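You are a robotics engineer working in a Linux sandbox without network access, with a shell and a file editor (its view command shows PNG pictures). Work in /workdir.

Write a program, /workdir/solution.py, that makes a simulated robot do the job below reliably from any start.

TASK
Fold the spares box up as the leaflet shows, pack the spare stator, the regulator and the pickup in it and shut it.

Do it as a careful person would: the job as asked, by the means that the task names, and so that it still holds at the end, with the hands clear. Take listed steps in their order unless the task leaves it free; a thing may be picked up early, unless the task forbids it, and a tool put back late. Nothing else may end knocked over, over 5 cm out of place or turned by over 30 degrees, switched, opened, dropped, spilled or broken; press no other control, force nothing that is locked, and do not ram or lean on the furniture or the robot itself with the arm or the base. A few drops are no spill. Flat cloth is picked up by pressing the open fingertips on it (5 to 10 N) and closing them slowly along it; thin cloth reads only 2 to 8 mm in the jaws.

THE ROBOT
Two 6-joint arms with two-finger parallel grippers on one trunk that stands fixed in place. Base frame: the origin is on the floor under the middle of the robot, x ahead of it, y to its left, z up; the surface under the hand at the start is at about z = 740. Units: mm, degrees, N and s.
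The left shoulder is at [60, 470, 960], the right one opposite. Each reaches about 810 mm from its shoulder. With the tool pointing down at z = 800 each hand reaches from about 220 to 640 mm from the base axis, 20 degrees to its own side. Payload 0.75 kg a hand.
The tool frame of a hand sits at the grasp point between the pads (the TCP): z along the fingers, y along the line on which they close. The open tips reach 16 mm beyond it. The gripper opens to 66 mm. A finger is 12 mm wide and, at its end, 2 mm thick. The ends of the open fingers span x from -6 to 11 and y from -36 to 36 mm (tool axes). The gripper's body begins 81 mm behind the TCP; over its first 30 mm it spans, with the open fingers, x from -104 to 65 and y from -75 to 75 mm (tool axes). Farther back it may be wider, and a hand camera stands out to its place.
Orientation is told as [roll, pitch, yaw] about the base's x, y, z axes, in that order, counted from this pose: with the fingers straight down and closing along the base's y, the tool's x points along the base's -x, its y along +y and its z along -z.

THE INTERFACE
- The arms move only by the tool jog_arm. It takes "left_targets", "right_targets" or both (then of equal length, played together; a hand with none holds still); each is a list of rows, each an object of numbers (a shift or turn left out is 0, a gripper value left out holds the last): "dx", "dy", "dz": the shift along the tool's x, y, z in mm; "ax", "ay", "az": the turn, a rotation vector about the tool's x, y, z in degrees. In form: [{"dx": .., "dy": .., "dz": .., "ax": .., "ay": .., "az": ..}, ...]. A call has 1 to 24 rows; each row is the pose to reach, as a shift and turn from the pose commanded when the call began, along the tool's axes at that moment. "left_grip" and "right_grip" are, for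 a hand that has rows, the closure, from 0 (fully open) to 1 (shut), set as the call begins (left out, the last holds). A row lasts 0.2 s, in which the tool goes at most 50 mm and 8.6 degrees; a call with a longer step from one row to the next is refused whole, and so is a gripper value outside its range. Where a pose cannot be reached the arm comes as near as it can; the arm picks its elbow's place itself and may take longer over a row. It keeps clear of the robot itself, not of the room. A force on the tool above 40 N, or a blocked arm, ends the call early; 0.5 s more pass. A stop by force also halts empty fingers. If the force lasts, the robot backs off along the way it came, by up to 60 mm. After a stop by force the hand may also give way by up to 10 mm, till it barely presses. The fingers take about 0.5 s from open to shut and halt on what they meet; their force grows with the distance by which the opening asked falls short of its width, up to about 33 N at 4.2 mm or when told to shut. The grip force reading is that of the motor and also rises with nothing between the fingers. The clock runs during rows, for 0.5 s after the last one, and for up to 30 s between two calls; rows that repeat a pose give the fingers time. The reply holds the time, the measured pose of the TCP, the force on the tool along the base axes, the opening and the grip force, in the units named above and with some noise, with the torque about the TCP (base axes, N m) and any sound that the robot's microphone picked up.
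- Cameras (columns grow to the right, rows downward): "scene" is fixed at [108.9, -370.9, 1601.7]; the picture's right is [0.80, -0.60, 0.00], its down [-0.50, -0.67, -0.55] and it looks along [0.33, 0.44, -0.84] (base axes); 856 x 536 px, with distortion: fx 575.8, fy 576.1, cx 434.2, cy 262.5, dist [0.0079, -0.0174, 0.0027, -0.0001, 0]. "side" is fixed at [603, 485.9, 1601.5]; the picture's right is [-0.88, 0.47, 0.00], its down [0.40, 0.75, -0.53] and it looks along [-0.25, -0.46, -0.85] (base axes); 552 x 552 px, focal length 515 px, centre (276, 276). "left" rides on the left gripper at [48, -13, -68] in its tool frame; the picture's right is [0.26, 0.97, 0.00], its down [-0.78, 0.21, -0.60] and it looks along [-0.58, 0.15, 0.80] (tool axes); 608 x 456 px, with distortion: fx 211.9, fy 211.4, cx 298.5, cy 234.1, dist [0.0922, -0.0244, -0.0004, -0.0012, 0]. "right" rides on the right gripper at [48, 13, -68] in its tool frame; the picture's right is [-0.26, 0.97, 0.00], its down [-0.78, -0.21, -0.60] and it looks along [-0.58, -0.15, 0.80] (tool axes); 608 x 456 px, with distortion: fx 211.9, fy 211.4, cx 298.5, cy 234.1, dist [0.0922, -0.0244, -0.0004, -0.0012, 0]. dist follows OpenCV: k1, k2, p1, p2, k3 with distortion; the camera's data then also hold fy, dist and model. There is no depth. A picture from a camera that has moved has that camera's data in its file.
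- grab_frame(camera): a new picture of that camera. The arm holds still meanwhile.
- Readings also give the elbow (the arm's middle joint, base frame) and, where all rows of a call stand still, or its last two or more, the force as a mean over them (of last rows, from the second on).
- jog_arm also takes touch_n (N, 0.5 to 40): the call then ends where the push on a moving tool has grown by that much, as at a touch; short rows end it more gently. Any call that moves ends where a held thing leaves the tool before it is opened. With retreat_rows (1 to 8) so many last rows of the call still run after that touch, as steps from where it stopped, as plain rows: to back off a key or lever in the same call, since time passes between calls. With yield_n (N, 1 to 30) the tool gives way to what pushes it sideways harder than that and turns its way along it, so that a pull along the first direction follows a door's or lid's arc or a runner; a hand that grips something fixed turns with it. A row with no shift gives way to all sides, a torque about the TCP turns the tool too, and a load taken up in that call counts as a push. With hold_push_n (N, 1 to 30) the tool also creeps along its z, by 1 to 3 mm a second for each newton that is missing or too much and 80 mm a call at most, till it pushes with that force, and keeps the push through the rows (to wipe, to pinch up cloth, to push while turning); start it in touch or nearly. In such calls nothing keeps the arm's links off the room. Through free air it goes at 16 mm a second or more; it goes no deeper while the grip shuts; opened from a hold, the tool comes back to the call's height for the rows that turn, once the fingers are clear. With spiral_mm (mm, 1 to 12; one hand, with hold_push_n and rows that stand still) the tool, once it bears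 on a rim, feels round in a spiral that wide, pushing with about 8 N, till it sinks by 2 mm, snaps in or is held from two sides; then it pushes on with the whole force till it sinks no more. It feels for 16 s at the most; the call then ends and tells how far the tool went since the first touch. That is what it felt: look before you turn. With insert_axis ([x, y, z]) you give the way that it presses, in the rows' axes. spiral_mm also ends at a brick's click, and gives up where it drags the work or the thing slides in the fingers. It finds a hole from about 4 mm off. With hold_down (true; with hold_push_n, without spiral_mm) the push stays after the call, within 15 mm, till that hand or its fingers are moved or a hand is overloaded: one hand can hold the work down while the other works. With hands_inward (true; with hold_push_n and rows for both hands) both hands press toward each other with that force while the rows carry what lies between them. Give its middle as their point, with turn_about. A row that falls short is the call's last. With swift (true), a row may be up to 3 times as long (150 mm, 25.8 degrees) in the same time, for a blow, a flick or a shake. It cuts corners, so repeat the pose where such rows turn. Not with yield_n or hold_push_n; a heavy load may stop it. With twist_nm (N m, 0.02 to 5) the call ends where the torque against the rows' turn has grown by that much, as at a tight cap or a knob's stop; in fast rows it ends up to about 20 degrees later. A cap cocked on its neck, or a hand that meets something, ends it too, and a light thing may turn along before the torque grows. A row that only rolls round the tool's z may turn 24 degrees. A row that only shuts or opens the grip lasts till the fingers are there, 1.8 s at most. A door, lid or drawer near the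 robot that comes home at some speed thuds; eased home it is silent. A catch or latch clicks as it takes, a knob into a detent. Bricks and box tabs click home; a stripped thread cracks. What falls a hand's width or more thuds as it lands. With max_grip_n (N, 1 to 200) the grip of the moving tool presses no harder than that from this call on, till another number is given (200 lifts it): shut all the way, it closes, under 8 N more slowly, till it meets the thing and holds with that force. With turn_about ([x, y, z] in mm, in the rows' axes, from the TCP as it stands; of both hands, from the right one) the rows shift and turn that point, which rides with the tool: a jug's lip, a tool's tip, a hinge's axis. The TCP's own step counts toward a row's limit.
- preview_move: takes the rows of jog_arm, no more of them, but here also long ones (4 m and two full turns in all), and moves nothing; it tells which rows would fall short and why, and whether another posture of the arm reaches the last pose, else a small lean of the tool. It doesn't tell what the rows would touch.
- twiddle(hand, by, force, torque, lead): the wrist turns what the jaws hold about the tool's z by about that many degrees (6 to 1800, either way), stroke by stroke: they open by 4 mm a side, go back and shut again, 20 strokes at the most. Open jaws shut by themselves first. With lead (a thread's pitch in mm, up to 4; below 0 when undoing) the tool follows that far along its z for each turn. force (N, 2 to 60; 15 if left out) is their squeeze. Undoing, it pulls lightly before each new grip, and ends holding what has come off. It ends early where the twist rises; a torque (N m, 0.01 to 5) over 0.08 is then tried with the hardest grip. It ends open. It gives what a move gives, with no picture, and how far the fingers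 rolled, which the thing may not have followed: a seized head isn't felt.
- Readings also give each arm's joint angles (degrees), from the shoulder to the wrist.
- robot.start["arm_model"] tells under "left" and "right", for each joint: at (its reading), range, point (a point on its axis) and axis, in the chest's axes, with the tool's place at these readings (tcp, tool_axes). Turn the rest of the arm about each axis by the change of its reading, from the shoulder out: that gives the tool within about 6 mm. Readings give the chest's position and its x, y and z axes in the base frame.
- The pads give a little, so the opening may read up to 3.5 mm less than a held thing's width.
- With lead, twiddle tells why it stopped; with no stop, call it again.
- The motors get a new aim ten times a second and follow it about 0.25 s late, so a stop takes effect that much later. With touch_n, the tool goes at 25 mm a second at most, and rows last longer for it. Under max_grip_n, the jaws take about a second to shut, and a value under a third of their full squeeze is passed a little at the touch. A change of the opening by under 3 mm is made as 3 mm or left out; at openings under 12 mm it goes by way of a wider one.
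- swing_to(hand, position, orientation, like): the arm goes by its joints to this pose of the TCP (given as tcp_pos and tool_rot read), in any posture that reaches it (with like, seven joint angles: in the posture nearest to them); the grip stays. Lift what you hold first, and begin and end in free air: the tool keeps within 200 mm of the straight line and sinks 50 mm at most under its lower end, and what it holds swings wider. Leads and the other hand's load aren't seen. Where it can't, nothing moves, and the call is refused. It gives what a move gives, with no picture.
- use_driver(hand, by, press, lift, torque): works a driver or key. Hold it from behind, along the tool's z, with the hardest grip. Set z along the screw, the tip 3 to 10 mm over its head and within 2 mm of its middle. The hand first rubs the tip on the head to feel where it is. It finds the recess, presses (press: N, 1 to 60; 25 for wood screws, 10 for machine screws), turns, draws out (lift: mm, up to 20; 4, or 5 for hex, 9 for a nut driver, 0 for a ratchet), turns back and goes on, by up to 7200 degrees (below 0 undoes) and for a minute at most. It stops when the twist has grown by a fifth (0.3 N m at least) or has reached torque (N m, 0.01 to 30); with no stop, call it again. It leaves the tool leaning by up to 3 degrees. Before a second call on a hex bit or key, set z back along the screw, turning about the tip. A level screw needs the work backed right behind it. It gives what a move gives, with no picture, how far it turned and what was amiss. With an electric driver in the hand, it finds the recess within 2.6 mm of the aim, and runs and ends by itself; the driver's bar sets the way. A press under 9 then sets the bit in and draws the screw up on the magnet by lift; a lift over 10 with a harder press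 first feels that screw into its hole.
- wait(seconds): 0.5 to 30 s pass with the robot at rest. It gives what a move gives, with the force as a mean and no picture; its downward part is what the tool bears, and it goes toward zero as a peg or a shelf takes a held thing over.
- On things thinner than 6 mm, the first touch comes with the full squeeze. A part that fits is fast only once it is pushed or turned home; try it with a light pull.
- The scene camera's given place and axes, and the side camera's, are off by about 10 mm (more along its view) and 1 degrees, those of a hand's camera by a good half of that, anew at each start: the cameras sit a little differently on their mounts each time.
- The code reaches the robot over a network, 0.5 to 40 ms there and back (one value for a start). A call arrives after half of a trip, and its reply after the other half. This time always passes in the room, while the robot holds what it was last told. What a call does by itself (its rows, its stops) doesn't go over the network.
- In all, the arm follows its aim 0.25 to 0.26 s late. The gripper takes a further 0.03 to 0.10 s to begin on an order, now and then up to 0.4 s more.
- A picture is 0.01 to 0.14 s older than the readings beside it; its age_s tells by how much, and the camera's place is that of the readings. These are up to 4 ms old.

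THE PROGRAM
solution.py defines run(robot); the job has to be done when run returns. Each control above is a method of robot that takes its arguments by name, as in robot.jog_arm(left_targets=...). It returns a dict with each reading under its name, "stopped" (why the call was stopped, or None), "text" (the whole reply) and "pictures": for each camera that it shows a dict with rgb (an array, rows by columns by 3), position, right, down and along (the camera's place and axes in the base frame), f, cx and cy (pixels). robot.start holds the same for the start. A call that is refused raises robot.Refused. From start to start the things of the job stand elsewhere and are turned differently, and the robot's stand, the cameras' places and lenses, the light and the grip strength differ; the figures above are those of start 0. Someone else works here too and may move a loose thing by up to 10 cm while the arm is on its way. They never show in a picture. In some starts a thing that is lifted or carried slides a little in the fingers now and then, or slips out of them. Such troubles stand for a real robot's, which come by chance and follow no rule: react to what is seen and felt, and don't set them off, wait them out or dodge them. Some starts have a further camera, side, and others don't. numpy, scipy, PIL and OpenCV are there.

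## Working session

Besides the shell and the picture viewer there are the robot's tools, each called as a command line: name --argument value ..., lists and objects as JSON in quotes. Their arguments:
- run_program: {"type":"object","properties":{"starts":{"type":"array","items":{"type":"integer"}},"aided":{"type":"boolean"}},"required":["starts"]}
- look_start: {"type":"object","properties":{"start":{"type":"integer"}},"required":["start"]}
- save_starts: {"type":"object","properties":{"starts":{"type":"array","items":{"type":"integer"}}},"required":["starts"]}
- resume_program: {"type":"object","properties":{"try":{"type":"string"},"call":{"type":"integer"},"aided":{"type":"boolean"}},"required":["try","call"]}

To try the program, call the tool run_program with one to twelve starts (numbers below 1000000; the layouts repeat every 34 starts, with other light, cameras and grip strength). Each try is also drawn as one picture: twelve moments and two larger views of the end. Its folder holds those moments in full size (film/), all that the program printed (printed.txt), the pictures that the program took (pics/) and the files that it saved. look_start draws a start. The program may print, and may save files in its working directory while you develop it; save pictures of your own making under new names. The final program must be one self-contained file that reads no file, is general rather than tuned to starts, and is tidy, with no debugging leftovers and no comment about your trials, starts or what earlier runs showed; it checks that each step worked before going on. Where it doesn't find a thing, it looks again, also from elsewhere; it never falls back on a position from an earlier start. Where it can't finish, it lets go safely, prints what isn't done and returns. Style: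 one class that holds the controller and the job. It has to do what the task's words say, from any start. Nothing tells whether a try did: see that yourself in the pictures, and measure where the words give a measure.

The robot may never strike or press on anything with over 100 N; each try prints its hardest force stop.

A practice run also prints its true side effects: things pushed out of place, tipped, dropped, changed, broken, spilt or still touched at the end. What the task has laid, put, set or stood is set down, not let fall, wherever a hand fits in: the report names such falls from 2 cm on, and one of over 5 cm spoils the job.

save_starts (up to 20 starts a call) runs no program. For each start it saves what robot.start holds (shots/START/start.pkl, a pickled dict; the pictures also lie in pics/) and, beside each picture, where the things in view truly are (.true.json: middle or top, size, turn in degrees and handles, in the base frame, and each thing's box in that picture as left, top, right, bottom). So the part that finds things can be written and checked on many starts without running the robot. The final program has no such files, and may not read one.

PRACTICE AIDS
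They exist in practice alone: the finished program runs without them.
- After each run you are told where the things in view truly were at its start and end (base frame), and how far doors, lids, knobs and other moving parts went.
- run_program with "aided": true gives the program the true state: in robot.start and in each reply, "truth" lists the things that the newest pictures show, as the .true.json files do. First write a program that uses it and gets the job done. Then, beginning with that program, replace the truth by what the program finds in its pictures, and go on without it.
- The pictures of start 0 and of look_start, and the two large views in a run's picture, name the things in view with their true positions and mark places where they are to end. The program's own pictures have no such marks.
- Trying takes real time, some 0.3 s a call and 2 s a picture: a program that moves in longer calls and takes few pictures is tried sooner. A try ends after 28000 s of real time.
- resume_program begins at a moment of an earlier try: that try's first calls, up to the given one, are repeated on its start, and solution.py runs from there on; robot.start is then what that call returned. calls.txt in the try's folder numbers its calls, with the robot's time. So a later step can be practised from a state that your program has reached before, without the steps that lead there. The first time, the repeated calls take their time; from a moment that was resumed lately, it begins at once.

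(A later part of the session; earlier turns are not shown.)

```bash
cd /workdir && cat dev/e_pack.py dev/f_job.py
```

```text
    # ------------------------------------------------------------------ packing and shutting

    def survey(self):
        """Looks over the table with the right hand's camera until the loose parts are found. Returns the views."""
        self.park("left")
        self.park("right", self.tool(90))
        self.grip("right", 66)
        views, matches, wanted = [], [], [part for part in self.PARTS if part not in self.packed]
        for x, ys, enough in ((370, (-350, -255, -160, -65), 0.7), (430, (-85, -190, -295, -400), 0.63),
                              (310, (-480, -380, -280, -180, -80, 0), 0.57)):
            for y in ys:
                self.travel({"right": (np.array([x, y, 970.0]), self.tool(90))})
                views.append(self.grab("right"))
                matches += self.spot_parts(views[-1])
            found = self.assign(matches)
            if all(part in found and found[part][0] > enough for part in wanted):
                self.places.update({part: np.array(found[part][1:]) for part in wanted})
                self.park("right")
                return views
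        raise self.Setback("not all parts are to be seen")

    def in_box(self, part):
        """A part's u, v and yaw in the box frame."""
        offset = self.places[part] - self.place()
        return offset @ self.turn([0, 0, self.place()[2]])

    def floor_under(self, spot):
        u, v, _ = (np.r_[spot[:2], 0] - self.place()) @ self.turn([0, 0, self.place()[2]])
        return self.TABLE + self.CARD * (abs(u) < 97 and abs(v) < 77)

    def grasp_pose(self, part, spot, R, above=0.0):
        """The TCP pose, with the tool axes R, for a part that is that far above a spot."""
        facts = self.PARTS[part]
        tips = np.r_[spot[:2] + facts["offset"] * R[:2, 1], self.floor_under(spot) + facts["height"] + above]
        return tips - R @ (3, 0, self.TIP), R

    def viewpoint(self, part, R):
        """The pose from which the hand's camera sees a part ahead of the fingers."""
        return self.grasp_pose(part, self.places[part], R)[0] - R @ (20, 0, 64), R

    def bearing(self, spot):
        """The direction in which a spot lies from the right shoulder."""
        x, y = spot[:2] - self.links["right"]["shoulder"][:2]
        return np.degrees(np.arctan2(y, x))

    def grasp_axes(self, part):
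        """The most upright tool axes with which the right hand reaches a part and keeps clear of other things."""
        facts, place = self.PARTS[part], self.places[part]
        outward = self.bearing(place)
        yaws = np.arange(-105, 180, 15) if facts["offset"] else (place[2] + 200) % 180 + np.array([-110, 70])
        body = np.array([(x, y, z) for x, width, z in ((-104, 30, -93), (-37, 75, -73), (15, 75, -73), (65, 25, -72))
                         for y in (-width, width)])
        options = []
        for yaw, tilt in itertools.product(yaws, range(0, 31, 5)):
            R = self.tool(yaw, tilt, outward)
            poses = self.grasp_pose(part, place, R), self.grasp_pose(part, place, R, 45), self.viewpoint(part, R)
            corners = poses[0][0] + body @ R.T
            if min(self.inverse("right", pose)[1] for pose in poses) < 5 or corners[:, 0].min() < 188:
                continue
            fingers = (poses[0][0] + np.outer((-1, 1), R[:, 1]) * (facts["open"] / 2 + 5))[:, :2]
            crowding = sum(max(0, self.PARTS[other]["radius"] + 14 - np.linalg.norm(finger - spot[:2]))
                           for other, spot in self.places.items() if other != part for finger in fingers)
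            options.append((tilt + 60 * abs(R[2, 1]) + 2 * crowding + 0.02 * abs(yaw - facts["yaw"]), yaw, tilt))
        if not options:
            del self.places[part]
            raise self.Setback(f"the {part} is out of reach")
        return self.tool(*min(options)[1:], outward)

    def inspect(self, part, R):
        """Measures a part's place from close above. Returns by how much it was off."""
        self.approach("right", self.viewpoint(part, R), height=100)
        likeness, *place = self.match_part(self.grab("right"), part, self.places[part], 40)
        if likeness < (0.46 if self.floor_under(place) > self.TABLE else 0.56):
            del self.places[part]
            raise self.Setback(f"the {part} isn't where it was")
        off, self.places[part] = place - self.places[part], np.array(place)
        period = self.PARTS[part]["period"]
        return np.hypot(*off[:2]) + abs((off[2] + period / 2) % period - period / 2) * (period > 90)

    def pick(self, part):
        """Grips a part with the right hand. Returns the tool's axes."""
        facts = self.PARTS[part]
        if part not in self.places:
            self.survey()
        self.park("left")
        self.rise("right", 90)
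        self.grip("right", facts["open"])
        for _ in range(3):
            if self.inspect(part, self.grasp_axes(part)) < 16:
                break
        R = self.grasp_axes(part)
        self.approach("right", self.grasp_pose(part, self.places[part], R, 32))
        self.settle("right", within=1.5)
        self.move({"right": [self.grasp_pose(part, self.places[part], R)]}, step=6)
        if self.miss("right")[2] < -9:
            raise self.Setback(f"a finger came down on the {part}")
        self.grip("right", 0)
        if not facts["held"][0] < self.reading["right_width"] < facts["held"][1]:
            raise self.Setback(f"the jaws missed the {part}")
        self.carried = part, self.places[part], R
        return R

    def check_load(self):
        part = self.carried[0]
        if self.reading["right_width"] < self.PARTS[part]["held"][0] - 6:
            raise self.Setback(f"the {part} slipped from the jaws")

    def put(self, spot, R):
        """Sets the part that hangs over a spot down on it, and lifts the hand away."""
        part = self.carried[0]
        self.move({"right": [self.grasp_pose(part, spot, R, 12)]}, free=True)
        self.check_load()
        self.move({"right": [self.grasp_pose(part, spot, R, 1)] * 2}, step=4, push={"right": (0, 0, -3)})
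        self.grip("right", min(self.reading["right_width"] + 12, 66))
        self.carried, self.places[part] = None, np.array(spot, float)
        p, R = self.pose("right")
        self.move({"right": [(p - 35 * R[:, 2], R)]}, step=12)
        self.rise("right", 80)

    def in_the_way(self, part):
        x, y, _ = self.places[part]
        upright = np.array([x, y, self.TABLE + 100]), self.tool(0)
        return y + self.PARTS[part]["radius"] > -192 or self.inverse("right", upright)[1] < 3

    def set_aside(self, part):
        """Moves a part to a free spot at the right, where the folding has no need of the table."""
        if part not in self.places:
            self.survey()
        if not self.in_the_way(part):
            return
        R = self.pick(part)
        place = self.places[part]
        others = np.array([spot[:2] for other, spot in self.places.items() if other != part] + [(0, 0)])
        room = np.linalg.norm(self.vacant[:, None] - others, axis=2).min(1)
        cost = np.linalg.norm(self.vacant - place[:2], axis=1) + 2 * np.abs(self.vacant[:, 1] + 265)
        spot = self.vacant[np.argmin(cost + 30 * np.maximum(0, 108 - room))]
        turn = self.bearing(spot) - self.bearing(place)
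        spot, axes = np.r_[spot, place[2] + turn], self.turn([0, 0, turn]) @ R
        self.move({"right": [self.grasp_pose(part, place, R, 38), self.grasp_pose(part, spot, axes, 38)]},
                  step=14, free=True)
        self.put(spot, axes)

    def lies_inside(self, part):
        """Whether a part lies on the box's floor, clear of where the lid's wings and flap come down."""
        u, v, yaw = self.in_box(part)
        outline = np.vstack([solid[0] for solid in self.solids(part)]) @ self.turn([0, 0, yaw])[:2, :2].T + (u, v)
        return np.all(np.abs(outline - (0, 3)) < (85, 60))

    def pack(self, part):
        """Lays a part into its corner of the box, and looks how it lies."""
        def over(u, v):
            return np.r_[self.place()[:2] + self.force((u, v, 0))[:2], place[2] + turn]

        facts = self.PARTS[part]
        self.tow(self.packing_station())
        for _ in range(3):
            grasp = self.pick(part)
            place = self.places[part]
            turns = facts["yaw"] + self.place()[2] - self.yaw_of(grasp) + np.array([0, 0 if facts["offset"] else 180])
            turn = min((turns + 180) % 360 - 180, key=abs)
            R = self.turn([0, 0, turn]) @ grasp
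            self.move({"right": [self.grasp_pose(part, place, grasp, 70)]}, step=12, free=True)
            self.check_load()
            self.travel({"right": self.grasp_pose(part, over(facts["goal"][0], -130), R, 70)})
            self.look(cameras=("right", "scene"))
            self.check_load()
            goal = over(*facts["goal"])
            self.move({"right": [self.grasp_pose(part, goal, R, above) for above in (64, 34)]}, step=15, free=True)
            self.settle("right", within=2)
            self.put(goal, R)
            self.inspect(part, R)
            if self.lies_inside(part):
                self.packed.add(part)
                return
        raise self.Setback(f"the {part} doesn't lie right")

    def close_lid(self):
        """The left hand stands the back wall up and tips the lid down, while the right one tucks its flap in."""
        wall = self.flap_frame((0, 76.8), 90)[0]
        back = self.angle("back")

        def front(v, z):
            return self.at((0, v, z), self.tool(0, 52, 90))

        def astride(back, tilt=52.0, roll=0.0, away=0.0):
            R = self.turn([0, 0, -min(18, roll / 2)]) @ self.tool(-roll, tilt, -90)
            return self.at(wall(39, -3, back) + (0, away + roll / 15, 0), R, 33)

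        self.grip("right", 0)
        self.approach("right", front(-115, 32))
        self.grip("left", 66)
        self.approach("left", astride(back, roll=90, away=70))
        self.look(cameras=self.HANDS)
        self.move({"right": [front(-86, 32)]}, free=True)
        self.settle("right")
        self.move({"right": [front(-79, 32)] * 2}, push={"right": self.force((0, 1.5, 0))})
        self.move({"left": [astride(back, roll=90, away=12)]}, free=True)
        angles = np.linspace(back, 88, 12)
        pushes = [self.force((0, -np.interp(a, (back, 88), (0, 3.5)), 0)) for a in angles]
        self.move({"left": [astride(a, roll=90) for a in angles]}, step=50,
                  push={"left": np.array(pushes)})
        self.move({"left": [astride(88, 52, roll) for roll in range(85, -1, -5)]}, step=50,
                  push={"left": self.force((0, -3, 0))})
        for tilt in (46, 40, 35):
            self.move({"left": [astride(88, tilt)]}, step=50, push={"left": self.force((0, -3, -0.5))})
            if self.miss("left")[2] < -9:
                raise self.Setback("a wing catches on a side")
        before = self.tip("left", 33)
        self.move({"right": [front(-98, 35), front(-104, 93)]}, free=True)
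        self.state[self.slot["place"][:2]] += self.force((0, (self.tip("left", 33) - before)[1], 0))[:2]
        self.move({"right": [front(-56, 93)]}, step=5, push={"right": self.force((0, 2, 0))})
        self.move({"left": [astride(88, 24)], "right": [front(-58, 64)]}, step=2,
                  push={"left": self.force((0, -2, -1)), "right": self.force((0, 2.5, 0))})
        if self.miss("left")[2] < -7:
            raise self.Setback("the flap doesn't go in")
        self.move({"right": [front(-100, 70)]})
        for tilt, down in ((18, 1), (13, 2), (10, 5), (9, 8), (12, 2), (20, 0)):
            self.move({"left": [astride(88, tilt)] * 2}, step=50, push={"left": self.force((0, -2, -down))})
        self.move({"left": [astride(88, 20, away=12)]}, step=2)
        self.move({"left": [astride(88, 30, away=80)]})

    # ------------------------------------------------------------------ the steps

    def calibrate(self):
        """Finds the blank, and on it the errors of both arms and of the cameras."""
        self.setup_model()
        for hand in sorted(self.HANDS, key=lambda h: -abs(self.read_pose(h)[0][1])):
            self.synchronise(hand)
            self.park(hand)
        far = [self.grab(camera) for camera in (*self.fixed_cameras, *self.HANDS)]
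        close = []
        for hand, way in zip(self.HANDS, (1, -1)):
            self.grip(hand, 66)
            for x, y, z, yaw, tilt in ((330, 60, 900, 0, 0), (330, 0, 850, -80, 30), (380, 110, 850, 70, 0)):
                self.travel({hand: (np.array([x, way * y, z]), self.tool(way * yaw, tilt, -90 * way))})
                close.append(self.grab(hand))
            self.calibrate_mount(dict(close[-3], light=np.max([view["light"] for view in close[-3:]], 0)))
            self.park(hand)
        self.state[self.slot["place"]] = self.search_box(far + close[::3], np.arange(-90, 270, 3.0))
        rough = self.fit(far + close[::3], (40, 30, 20, 12, 8, 5, 3))
        result = self.fit(far + close, (30, 20, 12, 8, 5, 3, 2, 1.5), rough["state"])
        if result["share"] < 0.45:
            raise self.Setback("the pictures of the blank don't agree")
        self.state, self.cov = result["state"], result["cov"]
        self.look(shifted=(2, 2, 1))

    def find_parts(self):
        self.map_table(self.survey())

    def fold_flap(self, name, hinge, outward, length, R, over, rest, twist=0.0, lean=0.0):
        """While the right hand holds the box down, the left one folds a flap over till it stays upright."""
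        out, table = self.turn([0, 0, outward])[:2, 0], 0.0
        for _ in range(6):
            if self.angle(name) >= rest:
                return
            self.bear("right", 19, 3 * out)
            if self.angle(name) < 3.5:
                table = self.start_flap("left", hinge, outward, length + 0.8, self.turn([0, 0, twist]) @ R, 9, 45)
                self.look({name: (0, 27)})
            else:
                self.raise_flap("left", hinge, outward, length, R, self.angle(name), table, over, lean)
                self.rise("left", 90)
                self.look(self.loose)
                over, rest = min(over + 4, 172), rest - 2
        raise self.Setback(f"the {name} doesn't stay up")

    def fold_side(self, mark):
        s = 1 if mark == "+" else -1
        name = "side" + mark
        self.loose = {name: (0, 110), "front ear" + mark: (-60, 10), "back ear" + mark: (-60, 10)}
        x = max(330, self.edge + 70) if s > 0 else max(405, self.edge + 170)
        goal = (x, 45, 0) if s > 0 else (x, 30 - 0.3 * (x - 405), 4)
        self.bring_near(goal, *((30, 7) if s > 0 else (95, 12)))
        self.hold("right", -27 * s, 4, 30)
        self.shift("right", goal)
        R = self.turn([-20, 0, 0]) @ self.tool(90, 7, 90 + 90 * s)
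        self.fold_flap(name, (96.5 * s, 25), 90 - 90 * s, 51.2, R, 165, 87, 7 * s)

    def turn_in(self, ear):
        hand, side = "left" if ear.startswith("back") else "right", "side" + ear[-1]
        self.loose = {ear: (-50, 115), side: (60, 100)}
        goal = (max(335, self.edge + 55), 20, 0) if ear[-1] == "+" else (395, 25, 3)
        self.bring_near(goal, 90, 9)
        self.hold(self.other(hand), 0, -130 if hand == "left" else 150)
        self.shift(self.other(hand), goal)
        for _ in range(3):
            if self.angle(ear) > 78:
                return
            self.bear(self.other(hand), 10)
            self.fold_ear(hand, ear, 175 if hand == "left" else 165)
            self.look(self.loose)
        raise self.Setback(f"the {ear} doesn't stay in")

    def fold_front(self):
        self.loose = {"front": (0, 95), "top": (0, 95), "inner": (0, 100)}
        if self.clicks < 2:
            self.bring_near((max(365, self.edge + 55), 20, 2), 45, 12)
            self.hold("left", 0, 54, 28, narrow=True)
            for _ in range(3):
                if self.panel_point("inner", (0, -183))[2] > 18:
                    break
                self.bear("left", 20, (0, -3))
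                self.start_flap("right", (0, -76.6), -90, 106.8, self.tool(0, 7, 90), 8, 60)
                self.look({"front": (0, 50), "top": (0, 30)})
            else:
                raise self.Setback("the front wall stays flat")
            self.bear("left", 14)
            self.roll_front("right")
            self.lock_front("right")
        if self.clicks < 2:
            raise self.Setback("the tabs haven't clicked")
        self.loose = {}
        for crease, angle in (("front", 90), ("top", 80), ("inner", 100), ("side+", 89), ("side-", 89),
                              ("front ear+", 89), ("front ear-", 89)):
            self.state[self.slot[crease]] = angle
            self.loosen(self.slot[crease], 1.5)
        self.look()

    def fold_lid_edge(self, name):
        s = {"wing+": 1, "wing-": -1, "flap": 0}[name]
        self.loose = {name: (0, 110)}
        x = max(395, self.edge + 155) if s < 0 else max(340, self.edge + 55)
        self.tow((x, -78 - 0.6 * max(0, x - 395), 3 * (s < 0)))
        self.hold("right", -20 * s, 174, 37)
        if s:
            R = self.turn([-22, 0, 0]) @ self.tool(90, 7, 90 + 90 * s)
            self.fold_flap(name, (91.8 * s, 205), 90 - 90 * s, 43.2, R, 167, 82, 7 * s)
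        else:
            # Left a little open, the flap presses on the inner wall and so keeps the lid shut.
            self.fold_flap(name, (0, 271.1), 90, 42.2, self.tool(0, 16, -90), 136, 60, lean=18)

    def packing_station(self):
        return max(390, self.edge + 105), -80, 2

    def fold_back(self):
        self.loose = {"back": (0, 70), "lid": (0, 70)}
        table = 0.0
        for _ in range(5):
            if self.angle("back") > 24:
                return
            self.tow(self.packing_station())
            self.hold("right", 0, -2, 21, narrow=True)
            self.bear("right", 16, (0, 2))
            if self.angle("back") + self.angle("lid") < 6:
                table = self.start_flap("left", (0, 127.7), 90, 144.8, self.tool(0, 16, -90), 6, 60)
                self.rise("left", 150)
                self.look({"back": (0, 20), "lid": (0, 40)})
            else:
                self.raise_back("left", table)
                self.park("left")
                self.state[[self.slot["back"], self.slot["lid"]]] = 40, 46
                self.look(self.loose)
        raise self.Setback("the back wall stays flat")

    def is_shut(self):
        return self.angle("back") > 75 and self.angle("back") + self.angle("lid") > 158

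    def shut(self):
        self.loose = {"back": (20, 95), "lid": (30, 100)}
        if not self.is_shut():
            self.tow(self.packing_station())
            self.close_lid()
            self.state[[self.slot["back"], self.slot["lid"]]] = 88, 90
        for hand in self.HANDS:
            self.park(hand)
        self.note(self.robot.wait(seconds=20))
        self.guess_creases([self.grab(camera) for camera in (*self.HANDS, *self.fixed_cameras)], self.loose)
        self.look(self.loose, shifted=(10, 10, 5))
        if not self.is_shut():
            raise self.Setback("the lid isn't down")

    # ------------------------------------------------------------------ the job

    def let_go(self):
        """Sets down what is carried, frees the fingers and takes both hands away."""
        if self.carried:
            part, place, R = self.carried
            if self.reading["right_width"] > self.PARTS[part]["held"][0] - 6:
                self.approach("right", self.grasp_pose(part, place, R, 30))
                self.put(place, R)
            self.carried = None
            self.places.pop(part, None)
        for hand in sorted(self.HANDS, key=lambda h: h in self.holds):
            if self.shut_jaws[hand] and self.reading[hand + "_width"] > 1:
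                self.grip(hand, min(self.reading[hand + "_width"] + 16, 66))
            p, R = self.pose(hand)
            if p[2] < self.TABLE + 120:
                self.move({hand: [(p - 60 * R[:, 2] + (0, 0, 6), R)]}, step=12)
            self.rise(hand, 110)
            self.synchronise(hand)
            self.park(hand)

    def attempt(self, what, step, *arguments):
        """Does a step; after a setback it lets go, looks at things anew and begins the step again."""
        self.loose = {}
        for count in range(5):
            try:
                if count:
                    self.let_go()
                    if step != self.calibrate:
                        self.relocate()
                return step(*arguments)
            except (self.Setback, self.robot.Refused) as trouble:
                print(f"Trying to {what}: {trouble}.")
        raise self.Unfinished(what)

    def steps(self):
        yield "find the blank", self.calibrate
        yield "find the parts", self.find_parts
        for part in sorted(self.PARTS, key=lambda part: self.places[part][1]):
            yield f"move the {part} out of the way", self.set_aside, part
        for mark, which in ("+", "far"), ("-", "near"):
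            yield f"raise the {which} side", self.fold_side, mark
        for ear in "back ear-", "back ear+", "front ear+", "front ear-":
            yield "turn the ears in", self.turn_in, ear
        yield "roll the front wall over and lock it", self.fold_front
        for name in "flap", "wing+", "wing-":
            yield "fold the lid's flap and wings", self.fold_lid_edge, name
        yield "raise the back wall", self.fold_back
        for part in self.PARTS:
            yield f"pack the {part}", self.pack, part
        yield "shut the box", self.shut

    def work(self):
        try:
            for step in self.steps():
                self.attempt(*step)
            print("The box is folded, packed and shut.")
        except self.Unfinished as what:
            for _ in range(3):
                with contextlib.suppress(self.Setback, self.robot.Refused):
                    self.let_go()
                    break
            print(f"Not done: I couldn't {what}, and left the steps after that.")
```

```bash
cd /workdir && cat dev/c_vision.py dev/cc_parts.py
```

```text
    # ------------------------------------------------------------------ model and pictures

    def setup_model(self):
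        """The estimated state: each arm's and camera's errors, the box's pose and its creases."""
        spreads = {h: [1.2, 1.2, 1.2, 2.5, 2.5, 2.5, 6, 6, 6, 0.5, 0.5, 0.5] for h in self.HANDS}
        spreads.update({c: [12, 12, 12, 0.9, 0.9, 0.9] for c in self.fixed_cameras})
        spreads["box"] = [30, 30, 0.05, 0.02, 0.02, 8]
        spreads["creases"] = [0.05] * len(self.CREASES)
        ends = np.cumsum([len(s) for s in spreads.values()])
        self.slot = {k: np.arange(e - len(s), e) for (k, s), e in zip(spreads.items(), ends)}
        self.slot.update(zip(self.CREASES, self.slot["creases"]), place=self.slot["box"][[0, 1, 5]])
        self.state = np.zeros(ends[-1])
        self.cov = np.diag(np.concatenate(list(spreads.values())) ** 2)
        self.state[self.slot["box"][2]] = self.TABLE
        self.faces, marks = {}, []
        for index, (name, panel) in enumerate(self.PANELS.items()):
            corners = np.array(panel[3], float)
            faces = [(0, 0, 1, self.CARD), (0, 0, -1, 0)]
            for a, b in zip(corners, np.roll(corners, -1, 0)):
                length = np.linalg.norm(b - a)
                t = (b - a) / length
                faces.append((t[1], -t[0], 0, t[1] * a[0] - t[0] * a[1]))
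                if length > 9:
                    for s in np.linspace(3, length - 3, max(2, int(length / 5))):
                        marks += [(index, *(a + t * s), z, *t, 0) for z in (0, self.CARD)]
            self.faces[name] = np.array(faces, float)
        self.marks = np.array(marks)

    def box_frame(self, state=None):
        box = (self.state if state is None else state)[self.slot["box"]]
        return box[:3].copy(), self.turn([0, 0, box[5]]) @ self.turn([box[3], box[4], 0])

    def panel_frames(self, state=None):
        """For each panel the shift and turn from the flat blank's coordinates to the base frame."""
        state = self.state if state is None else state
        frames = {"floor": self.box_frame(state)}
        for name in self.CREASES:
            parent, point, axis, _ = self.PANELS[name]
            p, R = frames[parent]
            fold = self.turn(np.r_[axis, 0] * state[self.slot[name]])
            point = np.r_[point, self.CARD / 2]
            frames[name] = p + R @ (point - fold @ point), R @ fold
        return frames

    def place_marks(self, marks, state):
        frames = list(self.panel_frames(state).values())
        index = marks[:, 0].astype(int)
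        p, R = np.array([f[0] for f in frames])[index], np.array([f[1] for f in frames])[index]
        return p + np.einsum("nij,nj->ni", R, marks[:, 1:4]), np.einsum("nij,nj->ni", R, marks[:, 4:7])

    def camera_mount(self, hand, picture):
        R = self.read_pose(hand)[1]
        axes = np.array([picture["right"], picture["down"], picture["along"]]).T
        return np.array([47.5, -12.7 if hand == "left" else 12.7, -68.0]), R.T @ axes

    def prepare(self, camera, picture):
        """Adds to a picture the arm's posture and the channels in which the card stands out."""
        view = dict(picture, camera=camera)
        view["axes"] = np.array([picture["right"], picture["down"], picture["along"]], float).T
        if camera in self.HANDS:
            view["q"], view["width"] = self.joints(camera), self.reading[camera + "_width"]
        rgb = cv2.GaussianBlur(picture["rgb"].astype(np.float32), (0, 0), 0.7)
        light, spread = rgb.mean(2), np.ptp(rgb, axis=2) / (rgb.mean(2) + 1)
        pale = (spread < 0.25) & (light < 250)
        white = np.median(rgb[pale & (light >= np.percentile(light[pale], 80))], axis=0)
        view["colour"] = rgb = rgb / np.maximum(white, 0.8 * np.percentile(light, 98) * white / white.mean())
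        view["light"] = rgb.mean(2)
        view["warm"] = warm = (rgb[..., 0] - rgb[..., 2]) / (rgb.sum(2) + 0.12)
        view["kind"] = np.select([(warm > 0.08) & (view["light"] > 0.1), warm < -0.1,
                                  (np.abs(warm) < 0.06) & (view["light"] > 0.42)], [1, -1, 0], 2).astype(np.int8)
        return view

    def grab(self, camera):
        return self.prepare(camera, self.robot.grab_frame(camera=camera)["pictures"][camera])

    def camera_pose(self, view, state=None, jitter=np.zeros(6)):
        """Where the camera of a view truly was."""
        errors = (self.state if state is None else state)[self.slot[view["camera"]]]
        if view["camera"] not in self.HANDS:
            return view["position"] + errors[:3], self.turn(errors[3:]) @ view["axes"]
        shift, axes = self.mount[view["camera"]]
        R = view["axes"] @ axes.T
        p, R = self.corrected(view["camera"], (view["position"] - R @ shift, R), view["q"], errors[:6])
        R = self.turn(jitter[3:]) @ R
        return p + jitter[:3] + R @ (shift + errors[6:9]), R @ self.turn(errors[9:]) @ axes

    @staticmethod
    def project(view, eye, points):
        c = (points - eye[0]) @ eye[1]
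        depth = np.maximum(c[..., 2], 1e-3)
        x, y = c[..., 0] / depth, c[..., 1] / depth
        k1, k2, p1, p2, k3 = view.get("dist", np.zeros(5))
        r = np.minimum(x * x + y * y, 3.5)
        g = 1 + r * (k1 + r * (k2 + r * k3))
        return np.stack([view["f"] * (x * g + 2 * p1 * x * y + p2 * (r + 2 * x * x)) + view["cx"] - 0.5,
                         view.get("fy", view["f"]) * (y * g + p1 * (r + 2 * y * y) + 2 * p2 * x * y)
                         + view["cy"] - 0.5], -1)

    @staticmethod
    def rays(view, eye, pixels):
        K = np.array([[view["f"], 0, view["cx"] - 0.5], [0, view.get("fy", view["f"]), view["cy"] - 0.5], [0, 0, 1]])
        flat = cv2.undistortPoints(np.asarray(pixels, float).reshape(-1, 1, 2), K,
                                   np.asarray(view.get("dist", np.zeros(5)), float))[:, 0]
        return np.c_[flat, np.ones(len(flat))] @ eye[1].T

    @staticmethod
    def sample(image, pixels, outside=0.0):
        return map_coordinates(image, [pixels[..., 1], pixels[..., 0]], order=1, cval=outside)

    def cast(self, frames, origin, rays):
        """What each ray meets first: 1 for plain card, -1 for its blue outside, 0 for nothing; and how far off."""
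        label, nearest = np.zeros(len(rays)), np.full(len(rays), np.inf)
        for name, (p, R) in frames.items():
            faces = self.faces[name]
            normals = faces[:, :3] @ R.T
            slope = rays @ normals.T + 1e-12
            t = (faces[:, 3] - normals @ (origin - p)) / slope
            entry = np.where(slope < 0, t, -np.inf)
            near = entry.max(1)
            hit = (near < np.where(slope > 0, t, np.inf).min(1)) & (near > 0) & (near < nearest)
            nearest[hit] = near[hit]
            label[hit] = np.where(entry[hit].argmax(1) == 1, -1, 1)
        return label, nearest

    def find_edges(self, view, state, jitter, reach):
        """Matches the model's visible colour edges to the picture, searching up to reach mm to both sides."""
        eye = self.camera_pose(view, state, jitter)
        points, tangents = self.place_marks(self.marks, state)
        pixel = self.project(view, eye, points)
        depth = (points - eye[0]) @ eye[1][:, 2]
        along = self.project(view, eye, points + tangents) - pixel
        size = np.linalg.norm(along, axis=1) + 1e-9
        keep = (depth > 25) & np.all((pixel > 4) & (pixel < np.array(view["warm"].shape[::-1]) - 5), 1)
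        keep &= size * depth / view["f"] > 0.15
        index = np.flatnonzero(keep)
        pixel, depth = pixel[index], depth[index]
        normal = along[index, ::-1] * (1, -1) / size[index, None]
        if not len(index):
            return index, pixel, normal, depth, 0
        probes = pixel[:, None] + normal[:, None] * np.array([-3, -0.3, 0.3, 3])[:, None]
        label, far = self.cast(self.panel_frames(state), eye[0], self.rays(view, eye, probes))
        label, far = label.reshape(-1, 4), far.reshape(-1, 4)
        keep = (label[:, 0] == label[:, 1]) & (label[:, 2] == label[:, 3]) & (label[:, 1] != label[:, 2])
        keep &= far[:, 1:3].min(1) > depth - 4
        index, pixel, normal, depth, label = index[keep], pixel[keep], normal[keep], depth[keep], label[keep]
        if not len(index):
            return index, pixel, normal, depth, 0
        limit = np.clip(reach * view["f"] / depth, 2.5, 45)[:, None]
        steps = np.arange(-np.ceil(limit.max()) - 3, np.ceil(limit.max()) + 3.1, 0.5)
        line = pixel[:, None] + normal[:, None] * steps[:, None]
        warm, light = self.sample(view["warm"], line), self.sample(view["light"], line)
        plausible = {1: (warm > 0.07) & (light > 0.1), 0: (np.abs(warm) < 0.08) & (light > 0.42), -1: warm < -0.09}
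        before, after = (sum((label[:, k] == key)[:, None] & mask for key, mask in plausible.items()) for k in (1, 2))
        rise = (warm[:, 8:-4] + warm[:, 10:-2] - warm[:, 2:-10] - warm[:, 4:-8]) / 2
        steps = steps[6:-6]
        score = rise * np.sign(label[:, 2] - label[:, 1])[:, None]
        gated = score * before[:, :-12] * after[:, 12:] * (np.abs(steps) <= limit) * (1 - 0.4 * np.abs(steps) / limit)
        best = gated.argmax(1)
        peak = score[np.arange(len(best)), best][:, None]
        weight = np.clip(score - 0.6 * peak, 0, None) * (np.abs(np.arange(len(steps)) - best[:, None]) < 6)
        shift = (weight * steps).sum(1) / (weight.sum(1) + 1e-9)
        found = gated.max(1) > 0.025
        open_to_view = (light[:, len(light[0]) // 2 - 6] > 0.25) | (light[:, len(light[0]) // 2 + 6] > 0.25) | found
        return (index[found], (pixel + normal * shift[:, None])[found], normal[found], depth[found],
                int(open_to_view.sum()))

    def fit(self, views, reaches=(12, 8, 5, 3, 2, 1.5), guess=None):
        """Refines the state on the views. Returns it with its covariance and the edges that agree."""
        n = len(self.state)
        jitters = np.tile([0.7, 0.7, 0.7, 0.25, 0.25, 0.25], len(views))
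        prior = np.zeros((n + len(jitters),) * 2)
        prior[:n, :n] = np.linalg.inv(self.cov)
        prior[n:, n:] = np.diag(jitters ** -2.0)
        mean = np.r_[self.state, 0 * jitters]
        x = np.r_[self.state if guess is None else guess, 0 * jitters]
        for reach in reaches:
            terms = []
            for k, view in enumerate(views):
                own = np.arange(n + 6 * k, n + 6 * k + 6)
                index, target, normal, depth, seen = self.find_edges(view, x[:n], x[own], reach)
                terms.append((view, own, self.marks[index], target, normal, depth, seen))
            agree = np.zeros(len(self.PANELS))
            for repeat in range(2):
                info, pull = prior.copy(), prior @ (mean - x)
                for view, own, marks, target, normal, depth, _ in terms:
                    if len(marks) < 6:
                        continue
                    eye, points = self.camera_pose(view, x[:n], x[own]), self.place_marks(marks, x[:n])[0]
                    miss = np.sum((self.project(view, eye, points) - target) * normal, 1)
                    J = np.zeros((len(miss), len(x)))
                    for j in np.r_[self.slot[view["camera"]], own, self.slot["box"], self.slot["creases"]]:
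                        y = x.copy()
                        y[j] += 0.05
                        if self.slot["box"][0] <= j < n:
                            moved = self.project(view, eye, self.place_marks(marks, y[:n])[0])
                        else:
                            moved = self.project(view, self.camera_pose(view, y[:n], y[own]), points)
                        J[:, j] = (np.sum((moved - target) * normal, 1) - miss) / 0.05
                    pixels_per_mm = view["f"] / depth
                    scale = np.maximum(0.7, 0.3 * reach * pixels_per_mm)
                    weight = 1 / (1 + (miss / scale) ** 2) ** 2 / (1.0 + pixels_per_mm ** 2)
                    info += J.T @ (J * weight[:, None])
                    pull -= J.T @ (weight * miss)
                    if repeat:
                        np.add.at(agree, marks[np.abs(miss) < np.maximum(1, pixels_per_mm), 0].astype(int), 1)
                x = x + np.linalg.solve(info, pull)
        return {"state": x[:n], "cov": np.linalg.inv(info)[:n, :n], "agree": dict(zip(self.PANELS, agree)),
                "count": agree.sum(), "share": agree.sum() / max(1, sum(t[-1] for t in terms))}

    def scan(self, views, states):
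        """For each of some states, the area in square centimetres over which the views show its colours."""
        poses = [self.panel_frames(state) for state in states]
        moving = [n for n in self.PANELS if any(not np.allclose(f[n][1], poses[0][n][1])
                                                or not np.allclose(f[n][0], poses[0][n][0]) for f in poses)]
        corners = np.array([f[n][0] + f[n][1] @ (*c, 1.5) for f in poses for n in moving for c in self.PANELS[n][3]])
        scores = np.zeros(len(states))
        for view in views:
            eye = self.camera_pose(view)
            ahead = corners[(corners - eye[0]) @ eye[1][:, 2] > 20]
            if len(ahead) < 3:
                continue
            pixels, size = self.project(view, eye, ahead), np.array(view["kind"].shape[::-1]) - 1
            low, high = np.clip(pixels.min(0), 0, size).astype(int), np.clip(pixels.max(0), 0, size).astype(int)
            step = int(np.sqrt(np.prod(high - low) / 2500)) + 1
            grid = np.mgrid[low[0]:high[0]:step, low[1]:high[1]:step].reshape(2, -1).T
            kind = view["kind"][grid[:, 1], grid[:, 0]]
            grid, kind = grid[kind != 2], kind[kind != 2]
            if len(grid) < 20:
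                continue
            rays = self.rays(view, eye, grid)
            behind, limit = self.cast({n: f for n, f in poses[0].items() if n not in moving}, eye[0], rays)
            area = (step * np.median((ahead - eye[0]) @ eye[1][:, 2]) / view["f"] / 10) ** 2
            for k, frames in enumerate(poses):
                label, far = self.cast({n: frames[n] for n in moving}, eye[0], rays)
                scores[k] += area * np.sum(np.where(far < limit, label, behind) == kind)
        return scores

    def varied(self, slots, values):
        """Copies of the state with other values in some slots."""
        states = np.tile(self.state, (len(values), 1))
        states[:, np.atleast_1d(slots)] = np.reshape(values, (len(values), -1))
        return states

    def accept(self, result):
        self.state, self.cov = result["state"], result["cov"]

    def loosen(self, slots, spreads):
        """Forgets what was known about some of the state, down to the given spreads."""
        slots = np.atleast_1d(slots)
        self.cov[slots, :] = self.cov[:, slots] = 0
        self.cov[slots, slots] = np.square(spreads)

    def table_map(self, view, xs, ys, height=0.0):
        """Pixels of a grid of points over the table."""
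        points = np.stack(np.broadcast_arrays(xs[None], ys[:, None], self.TABLE + height), -1)
        return self.project(view, self.camera_pose(view), points)

    def search_box(self, views, yaws):
        """Finds the box anywhere on the table by its outline. Returns its x, y and yaw."""
        xs, ys = np.arange(-200, 1100, 5.0), np.arange(-750, 900, 5.0)
        votes = []
        for view in views:
            pixels = self.table_map(view, xs, ys)
            warm, light = self.sample(view["warm"], pixels), self.sample(view["light"], pixels)
            card = (warm > 0.1) & (light > 0.2) | (warm < -0.2)
            votes.append(np.float32(card) - ((np.abs(warm) < 0.06) & (light > 0.5)))
        eyes, best = [self.camera_pose(view)[0] for view in views], (-np.inf,)
        for state in self.varied(self.slot["box"][5], yaws):
            frames, total = self.panel_frames(state), 0
            for eye, vote in zip(eyes, votes):
                shape, height = np.zeros((151, 151), np.uint8), eye[2] - self.TABLE
                for name, (p, R) in frames.items():
                    rays = p + np.array(self.PANELS[name][3]) @ R[:, :2].T - eye
                    corners = eye + rays * height / np.maximum(-rays[:, 2:], 0.7 * height) - frames["floor"][0]
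                    cv2.fillConvexPoly(shape, np.round((corners[:, :2] / 5 + 75) * 16).astype(np.int32), 1, shift=4)
                template = 2.0 * shape - cv2.dilate(shape, np.ones((11, 11), np.uint8))
                total = total + cv2.matchTemplate(vote, template.astype(np.float32), cv2.TM_CCORR)
            _, score, _, (i, j) = cv2.minMaxLoc(total)
            best = max(best, (score, xs[i + 75], ys[j + 75], state[self.slot["box"][5]]))
        return np.array(best[1:])

    def fingertip_pixels(self, view):
        """The corners of the two open fingertips nearest to the camera, in its picture."""
        hand = view["camera"]
        dark = cv2.morphologyEx((view["light"] < 0.3).astype(np.uint8), cv2.MORPH_OPEN, np.ones((2, 2), np.uint8))
        labels = cv2.connectedComponents(dark)[1]
        found = []
        for side in (-1, 1):
            tip, behind = self.project(view, self.mount[hand], np.array([[6, 33 * side, 16.0], [6, 46 * side, -12]]))
            x, y = behind.astype(int)
            patch = labels[y - 10:y + 25, x - 15:x + 15]
            if not patch.any():
                return None
            pixels = np.argwhere(labels == np.bincount(patch[patch > 0]).argmax())[:, ::-1]
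            pixels = pixels[np.linalg.norm(pixels - tip, axis=1) < 70]
            if len(pixels) < 100:
                return None
            outward = (tip - behind) / np.linalg.norm(tip - behind) + (0, -0.9)
            found.append(pixels[np.argsort(pixels @ outward)[-2:]].mean(0))
        return np.array(found)

    def calibrate_mount(self, view):
        """Sets the camera's place on the hand from the open fingertips that it shows."""
        hand, pixels = view["camera"], self.fingertip_pixels(view)
        if pixels is None:
            return False
        half = self.reading[hand + "_width"] / 2 + 1
        tips = np.array([[7.5, -half, self.TIP], [7.5, half, self.TIP]])
        slots, (shift, axes) = self.slot[hand][6:], self.mount[hand]

        def predict(errors):
            return self.project(view, (shift + errors[:3], self.turn(errors[3:]) @ axes), tips).ravel()

        state = self.state
        for _ in range(4):
            J = np.zeros((4, len(state)))
            J[:, slots] = np.array([predict(state[slots] + d) - predict(state[slots]) for d in np.eye(6) * 0.1]).T * 10
            miss = pixels.ravel() - predict(state[slots]) + J @ (state - self.state)
            spread = J @ self.cov @ J.T + np.eye(4)
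            gain = self.cov @ J.T @ np.linalg.inv(spread)
            state = self.state + gain @ miss
        if miss @ np.linalg.solve(spread, miss) > 30:
            return False
        self.state, self.cov = state, self.cov - gain @ J @ self.cov
        return True


    # ------------------------------------------------------------------ seeing the parts and the table

    @classmethod
    def solids(cls, part):
        """A part as upright prisms, lowest first: outline, foot, top, and the colours of sides and top."""
        def block(x, y, width, depth):
            return np.array([(-1, -1), (1, -1), (1, 1), (-1, 1)]) * (width / 2, depth / 2) + (x, y)

        def disc(radius):
            return radius * np.array([cls.turn([0, 0, a])[:2, 0] for a in range(0, 360, 15)])

        if part == "stator":
            poles = [block(32, 0, 14, 19) @ cls.turn([0, 0, a])[:2, :2] for a in range(0, 360, 45)]
            return ([(disc(27), 0, 22, 0.13, 0.13)] + [(pole, 0, 22, 0.2, 0.16) for pole in poles]
                    + [(disc(19), 18, 18, 0.45, 0.45), (disc(13), 18, 18, None, None)])
        if part == "regulator":
            return ([(block(0, 5, 56, 44), 0, 8, 0.55, 0.45), (block(0, -23, 23, 12), 1, 15, 0.15, 0.15)]
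                    + [(block(8.2 * k, 5.5, 2.5, 45), 8, 22, 0.5, 0.5) for k in range(-3, 4)]
                    + [(block(8.2 * k, 5.5, 2.8, 45), 22, 22, 1.0, 1.0) for k in range(-3, 4)])
        brass = (0.6, 0.56, 0.28)
        return [(block(0, 0, 52, 18), 0, 2, brass, brass), (block(0, 0, 24, 22), 2, 21, 0.15, 0.15)]

    def clear_map(self, view, xs, ys, height):
        """A view's colours over a grid on the table, and where the view is clear of its own fingers."""
        pixels = self.table_map(view, xs, ys, height).astype(np.float32)
        valid = np.all((pixels > 1) & (pixels < np.array(view["light"].shape[::-1]) - 2), -1)
        if view["camera"] in self.HANDS:
            eye = self.camera_pose(view)
            points = np.stack(np.broadcast_arrays(xs[None], ys[:, None], self.TABLE + height), -1)
            rays = (points - eye[0]) @ eye[1]
            valid &= np.linalg.norm(rays[..., :2], axis=-1) < 1.8 * rays[..., 2]
            (shift, axes), errors = self.mount[view["camera"]], self.state[self.slot[view["camera"]][6:]]
            x, y, z = np.moveaxis(rays @ (self.turn(errors[3:]) @ axes).T, -1, 0)
            ahead, beside, behind = shift + errors[:3] - (11, 0, self.TIP)
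            passes_at = beside + y / np.maximum(z / -behind, -x / (ahead + 30))
            valid &= (x * behind < z * ahead) | (np.abs(passes_at) < view["width"] / 2 - 2) & (x > -1.3 * z)
        return cv2.remap(view["colour"].astype(np.float32), pixels[..., 0], pixels[..., 1], cv2.INTER_LINEAR), valid

    def parts_map(self, view, xs, ys):
        """A map at the parts' height, where it is clear, and where it shows neither card nor a packed part."""
        image, valid = self.clear_map(view, xs, ys, 12)
        red, green, blue = np.moveaxis(image + 0.01, -1, 0)
        card = valid & (red > 1.22 * blue)
        if card.sum() > 1500:
            card &= green < red * (np.median(green[card] / red[card]) + 0.09)
            plain = cv2.morphologyEx(np.uint8(valid & ~card & (blue < 1.6 * red)), cv2.MORPH_OPEN, np.ones((3, 3))) > 0
        else:
            plain = valid.copy()
        for part in self.packed:
            x, y, _ = self.places[part]
            plain &= np.hypot(xs[None] - x, ys[:, None] - y) > self.PARTS[part]["radius"] + 1
        return image, valid, plain

    def draw_part(self, part, yaw, shine, eye, ground, shadow, half):
        """A part with its shadow as a camera at eye, counted from the part's foot, maps it on the table."""
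        def fill(corners, colour):
            hull = cv2.convexHull(np.round((corners + half) * 32).astype(np.int32))
            cv2.fillConvexPoly(image, hull, np.broadcast_to(colour, 3).tolist(), shift=4)

        def seen(outline, z):
            return eye[:2] + (outline @ turn - eye[:2]) * (eye[2] - 12) / (eye[2] - z)

        image, turn = np.tile(np.float32(ground), (4 * half + 1, 4 * half + 1, 1)), self.turn([0, 0, -yaw])[:2, :2]
        solids = self.solids(part)
        fill(seen(np.vstack([solid[0] for solid in solids if solid[2] > 5]), 0), shadow * ground)
        image = cv2.blur(cv2.blur(image, (25, 25)), (25, 25))
        for outline, foot, top, *colours in solids:
            for corners, colour in zip((np.r_[seen(outline, foot), seen(outline, top)], seen(outline, top)), colours):
                fill(corners, np.minimum(shine * np.array(colour), 1.05) if colour else shadow ** 2 * ground)
        return cv2.GaussianBlur(image, (0, 0), 0.8 + eye @ eye / eye[2] / 170)[::2, ::2]

    def match_part(self, view, part, spot, reach):
        """The likeness, x, y and yaw of a part that lies within reach of a spot."""
        half = self.PARTS[part]["radius"] + 12
        grid = np.arange(-half - reach, half + reach + 1.0)
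        image, valid, plain = self.parts_map(view, spot[0] + grid, spot[1] + grid)
        if valid[reach:-reach, reach:-reach].mean() < 0.8 or plain.sum() < 300:
            return 0.0, *spot[:2], 0.0
        if self.floor_under(spot) > self.TABLE:
            ground, shadow = np.array([0.62, 0.48, 0.34]), 1.0
        else:
            ground, shadow = np.median(image[plain & (image.mean(2) >= np.median(image[plain].mean(1)))], axis=0), 0.5
        image[~plain] = ground
        eye = self.camera_pose(view)[0]

        def with_detail(picture):
            return picture, picture - cv2.GaussianBlur(picture, (0, 0), 5)

        def match(x, y, yaw, shine):
            template = self.draw_part(part, yaw, shine, eye - (x, y, self.TABLE), ground, shadow, half)
            scores = [cv2.matchTemplate(*pair, cv2.TM_CCOEFF_NORMED) for pair in zip(layers, with_detail(template))]
            _, score, _, (i, j) = cv2.minMaxLoc(sum(scores) / 2)
            contrast = image[j:j + len(template), i:i + len(template)].std((0, 1)).mean() / template.std((0, 1)).mean()
            score -= 0.3 * max(0, abs(np.log(contrast + 0.01)) - 0.3)
            return float(score), spot[0] + i - reach, spot[1] + j - reach, yaw

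        layers = with_detail(image)
        _, x, y, yaw = max(match(*spot[:2], yaw, 1.25) for yaw in range(0, self.PARTS[part]["period"], 10))
        return max(match(x, y, yaw + turn, shine) for turn in range(-6, 7, 2) for shine in (0.9, 1.25, 1.7))

    def spot_parts(self, view):
        """Matches the parts with the dark spots of a view. Yields a part, its likeness, x, y and yaw."""
        xs, ys = np.arange(200, 720, 2.0), np.arange(-650, 400, 2.0)
        image, valid, plain = self.parts_map(view, xs, ys)
        light = np.where(plain, image.max(2), np.percentile(image.max(2)[valid], 70))
        ground = cv2.medianBlur(np.clip(200 * light, 0, 255).astype(np.uint8), 71) / 200
        dark = cv2.GaussianBlur(np.clip(0.88 - light / (ground + 0.01), 0, 0.25) * (ground > 0.4), (0, 0), 7)
        near = valid & (np.hypot(xs[None] - view["position"][0], ys[:, None] - view["position"][1]) < 330)
        peaks = np.argwhere((dark == cv2.dilate(dark, np.ones((25, 25)))) & (dark > 0.025) & near)
        for (j, i), part in itertools.product(sorted(peaks, key=lambda peak: -dark[tuple(peak)])[:8], self.PARTS):
            yield part, self.match_part(view, part, (xs[i], ys[j]), 24)

    @staticmethod
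    def assign(matches):
        """Gives each part its best match, the clearest first, and no two the same spot."""
        found = {}
        for part, match in sorted(matches, key=lambda entry: -entry[1][0]):
            if part not in found and all(np.hypot(match[1] - m[1], match[2] - m[2]) > 40 for m in found.values()):
                found[part] = match
        return found

    def map_table(self, views):
        """Finds the table's near edge, and the spots at the right where a part can be set aside."""
        xs, ys = np.arange(120, 660, 2.0), np.arange(-460, 60, 2.0)
        maps = [self.clear_map(view, xs, ys, 0) for view in views]
        white = np.any([valid & (np.ptp(image, axis=2) < 0.16 * image.mean(2)) & (image.mean(2) > 0.4)
                        for image, valid in maps], 0)
        blank = np.zeros(white.shape, np.uint8)
        for name, (p, R) in self.panel_frames().items():
            corners = (p + np.array(self.PANELS[name][3]) @ R[:, :2].T)[:, :2] - (xs[0], ys[0])
            cv2.fillConvexPoly(blank, np.round(corners / 2).astype(np.int32), 1)
        bare = (cv2.dilate(blank, np.ones((21, 21), np.uint8)) == 0) & (ys > -310)[:, None]
        steps = np.zeros((2, len(xs) - 8))
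        for image, valid in maps:
            near, far, both = image[:, :-8], image[:, 8:], (valid & bare)[:, :-8] & (valid & bare)[:, 8:]
            lows = np.min([image[:, k:k - 8].mean(2) for k in range(8)], 0)
            change = np.maximum(np.abs(far - near).max(2), far.mean(2) - lows) / (far.mean(2) + 0.05)
            steps += [((change > 0.13) & both).sum(0), both.sum(0)]
        stepped = (steps[0] > 0.75 * steps[1]) & (steps[1] > 20) & (xs[4:-4] < 360)
        self.edge = xs[:-8][stepped].max(initial=150) + 2
        inside = cv2.distanceTransform(np.uint8(np.pad(white & (xs > self.edge), 1)), cv2.DIST_L2, 3)[1:-1, 1:-1] * 2
        spots = [(x, y, inside[j, i]) for i, x in enumerate(xs) for j, y in enumerate(ys) if i % 5 == j % 5 == 0
                 and x > 290 and y < -245 and np.hypot(x - 60, y + 470) < 565]
        spots = np.array(spots)
        self.vacant = spots[spots[:, 2] >= min(48, np.percentile(spots[:, 2], 90)), :2]
```

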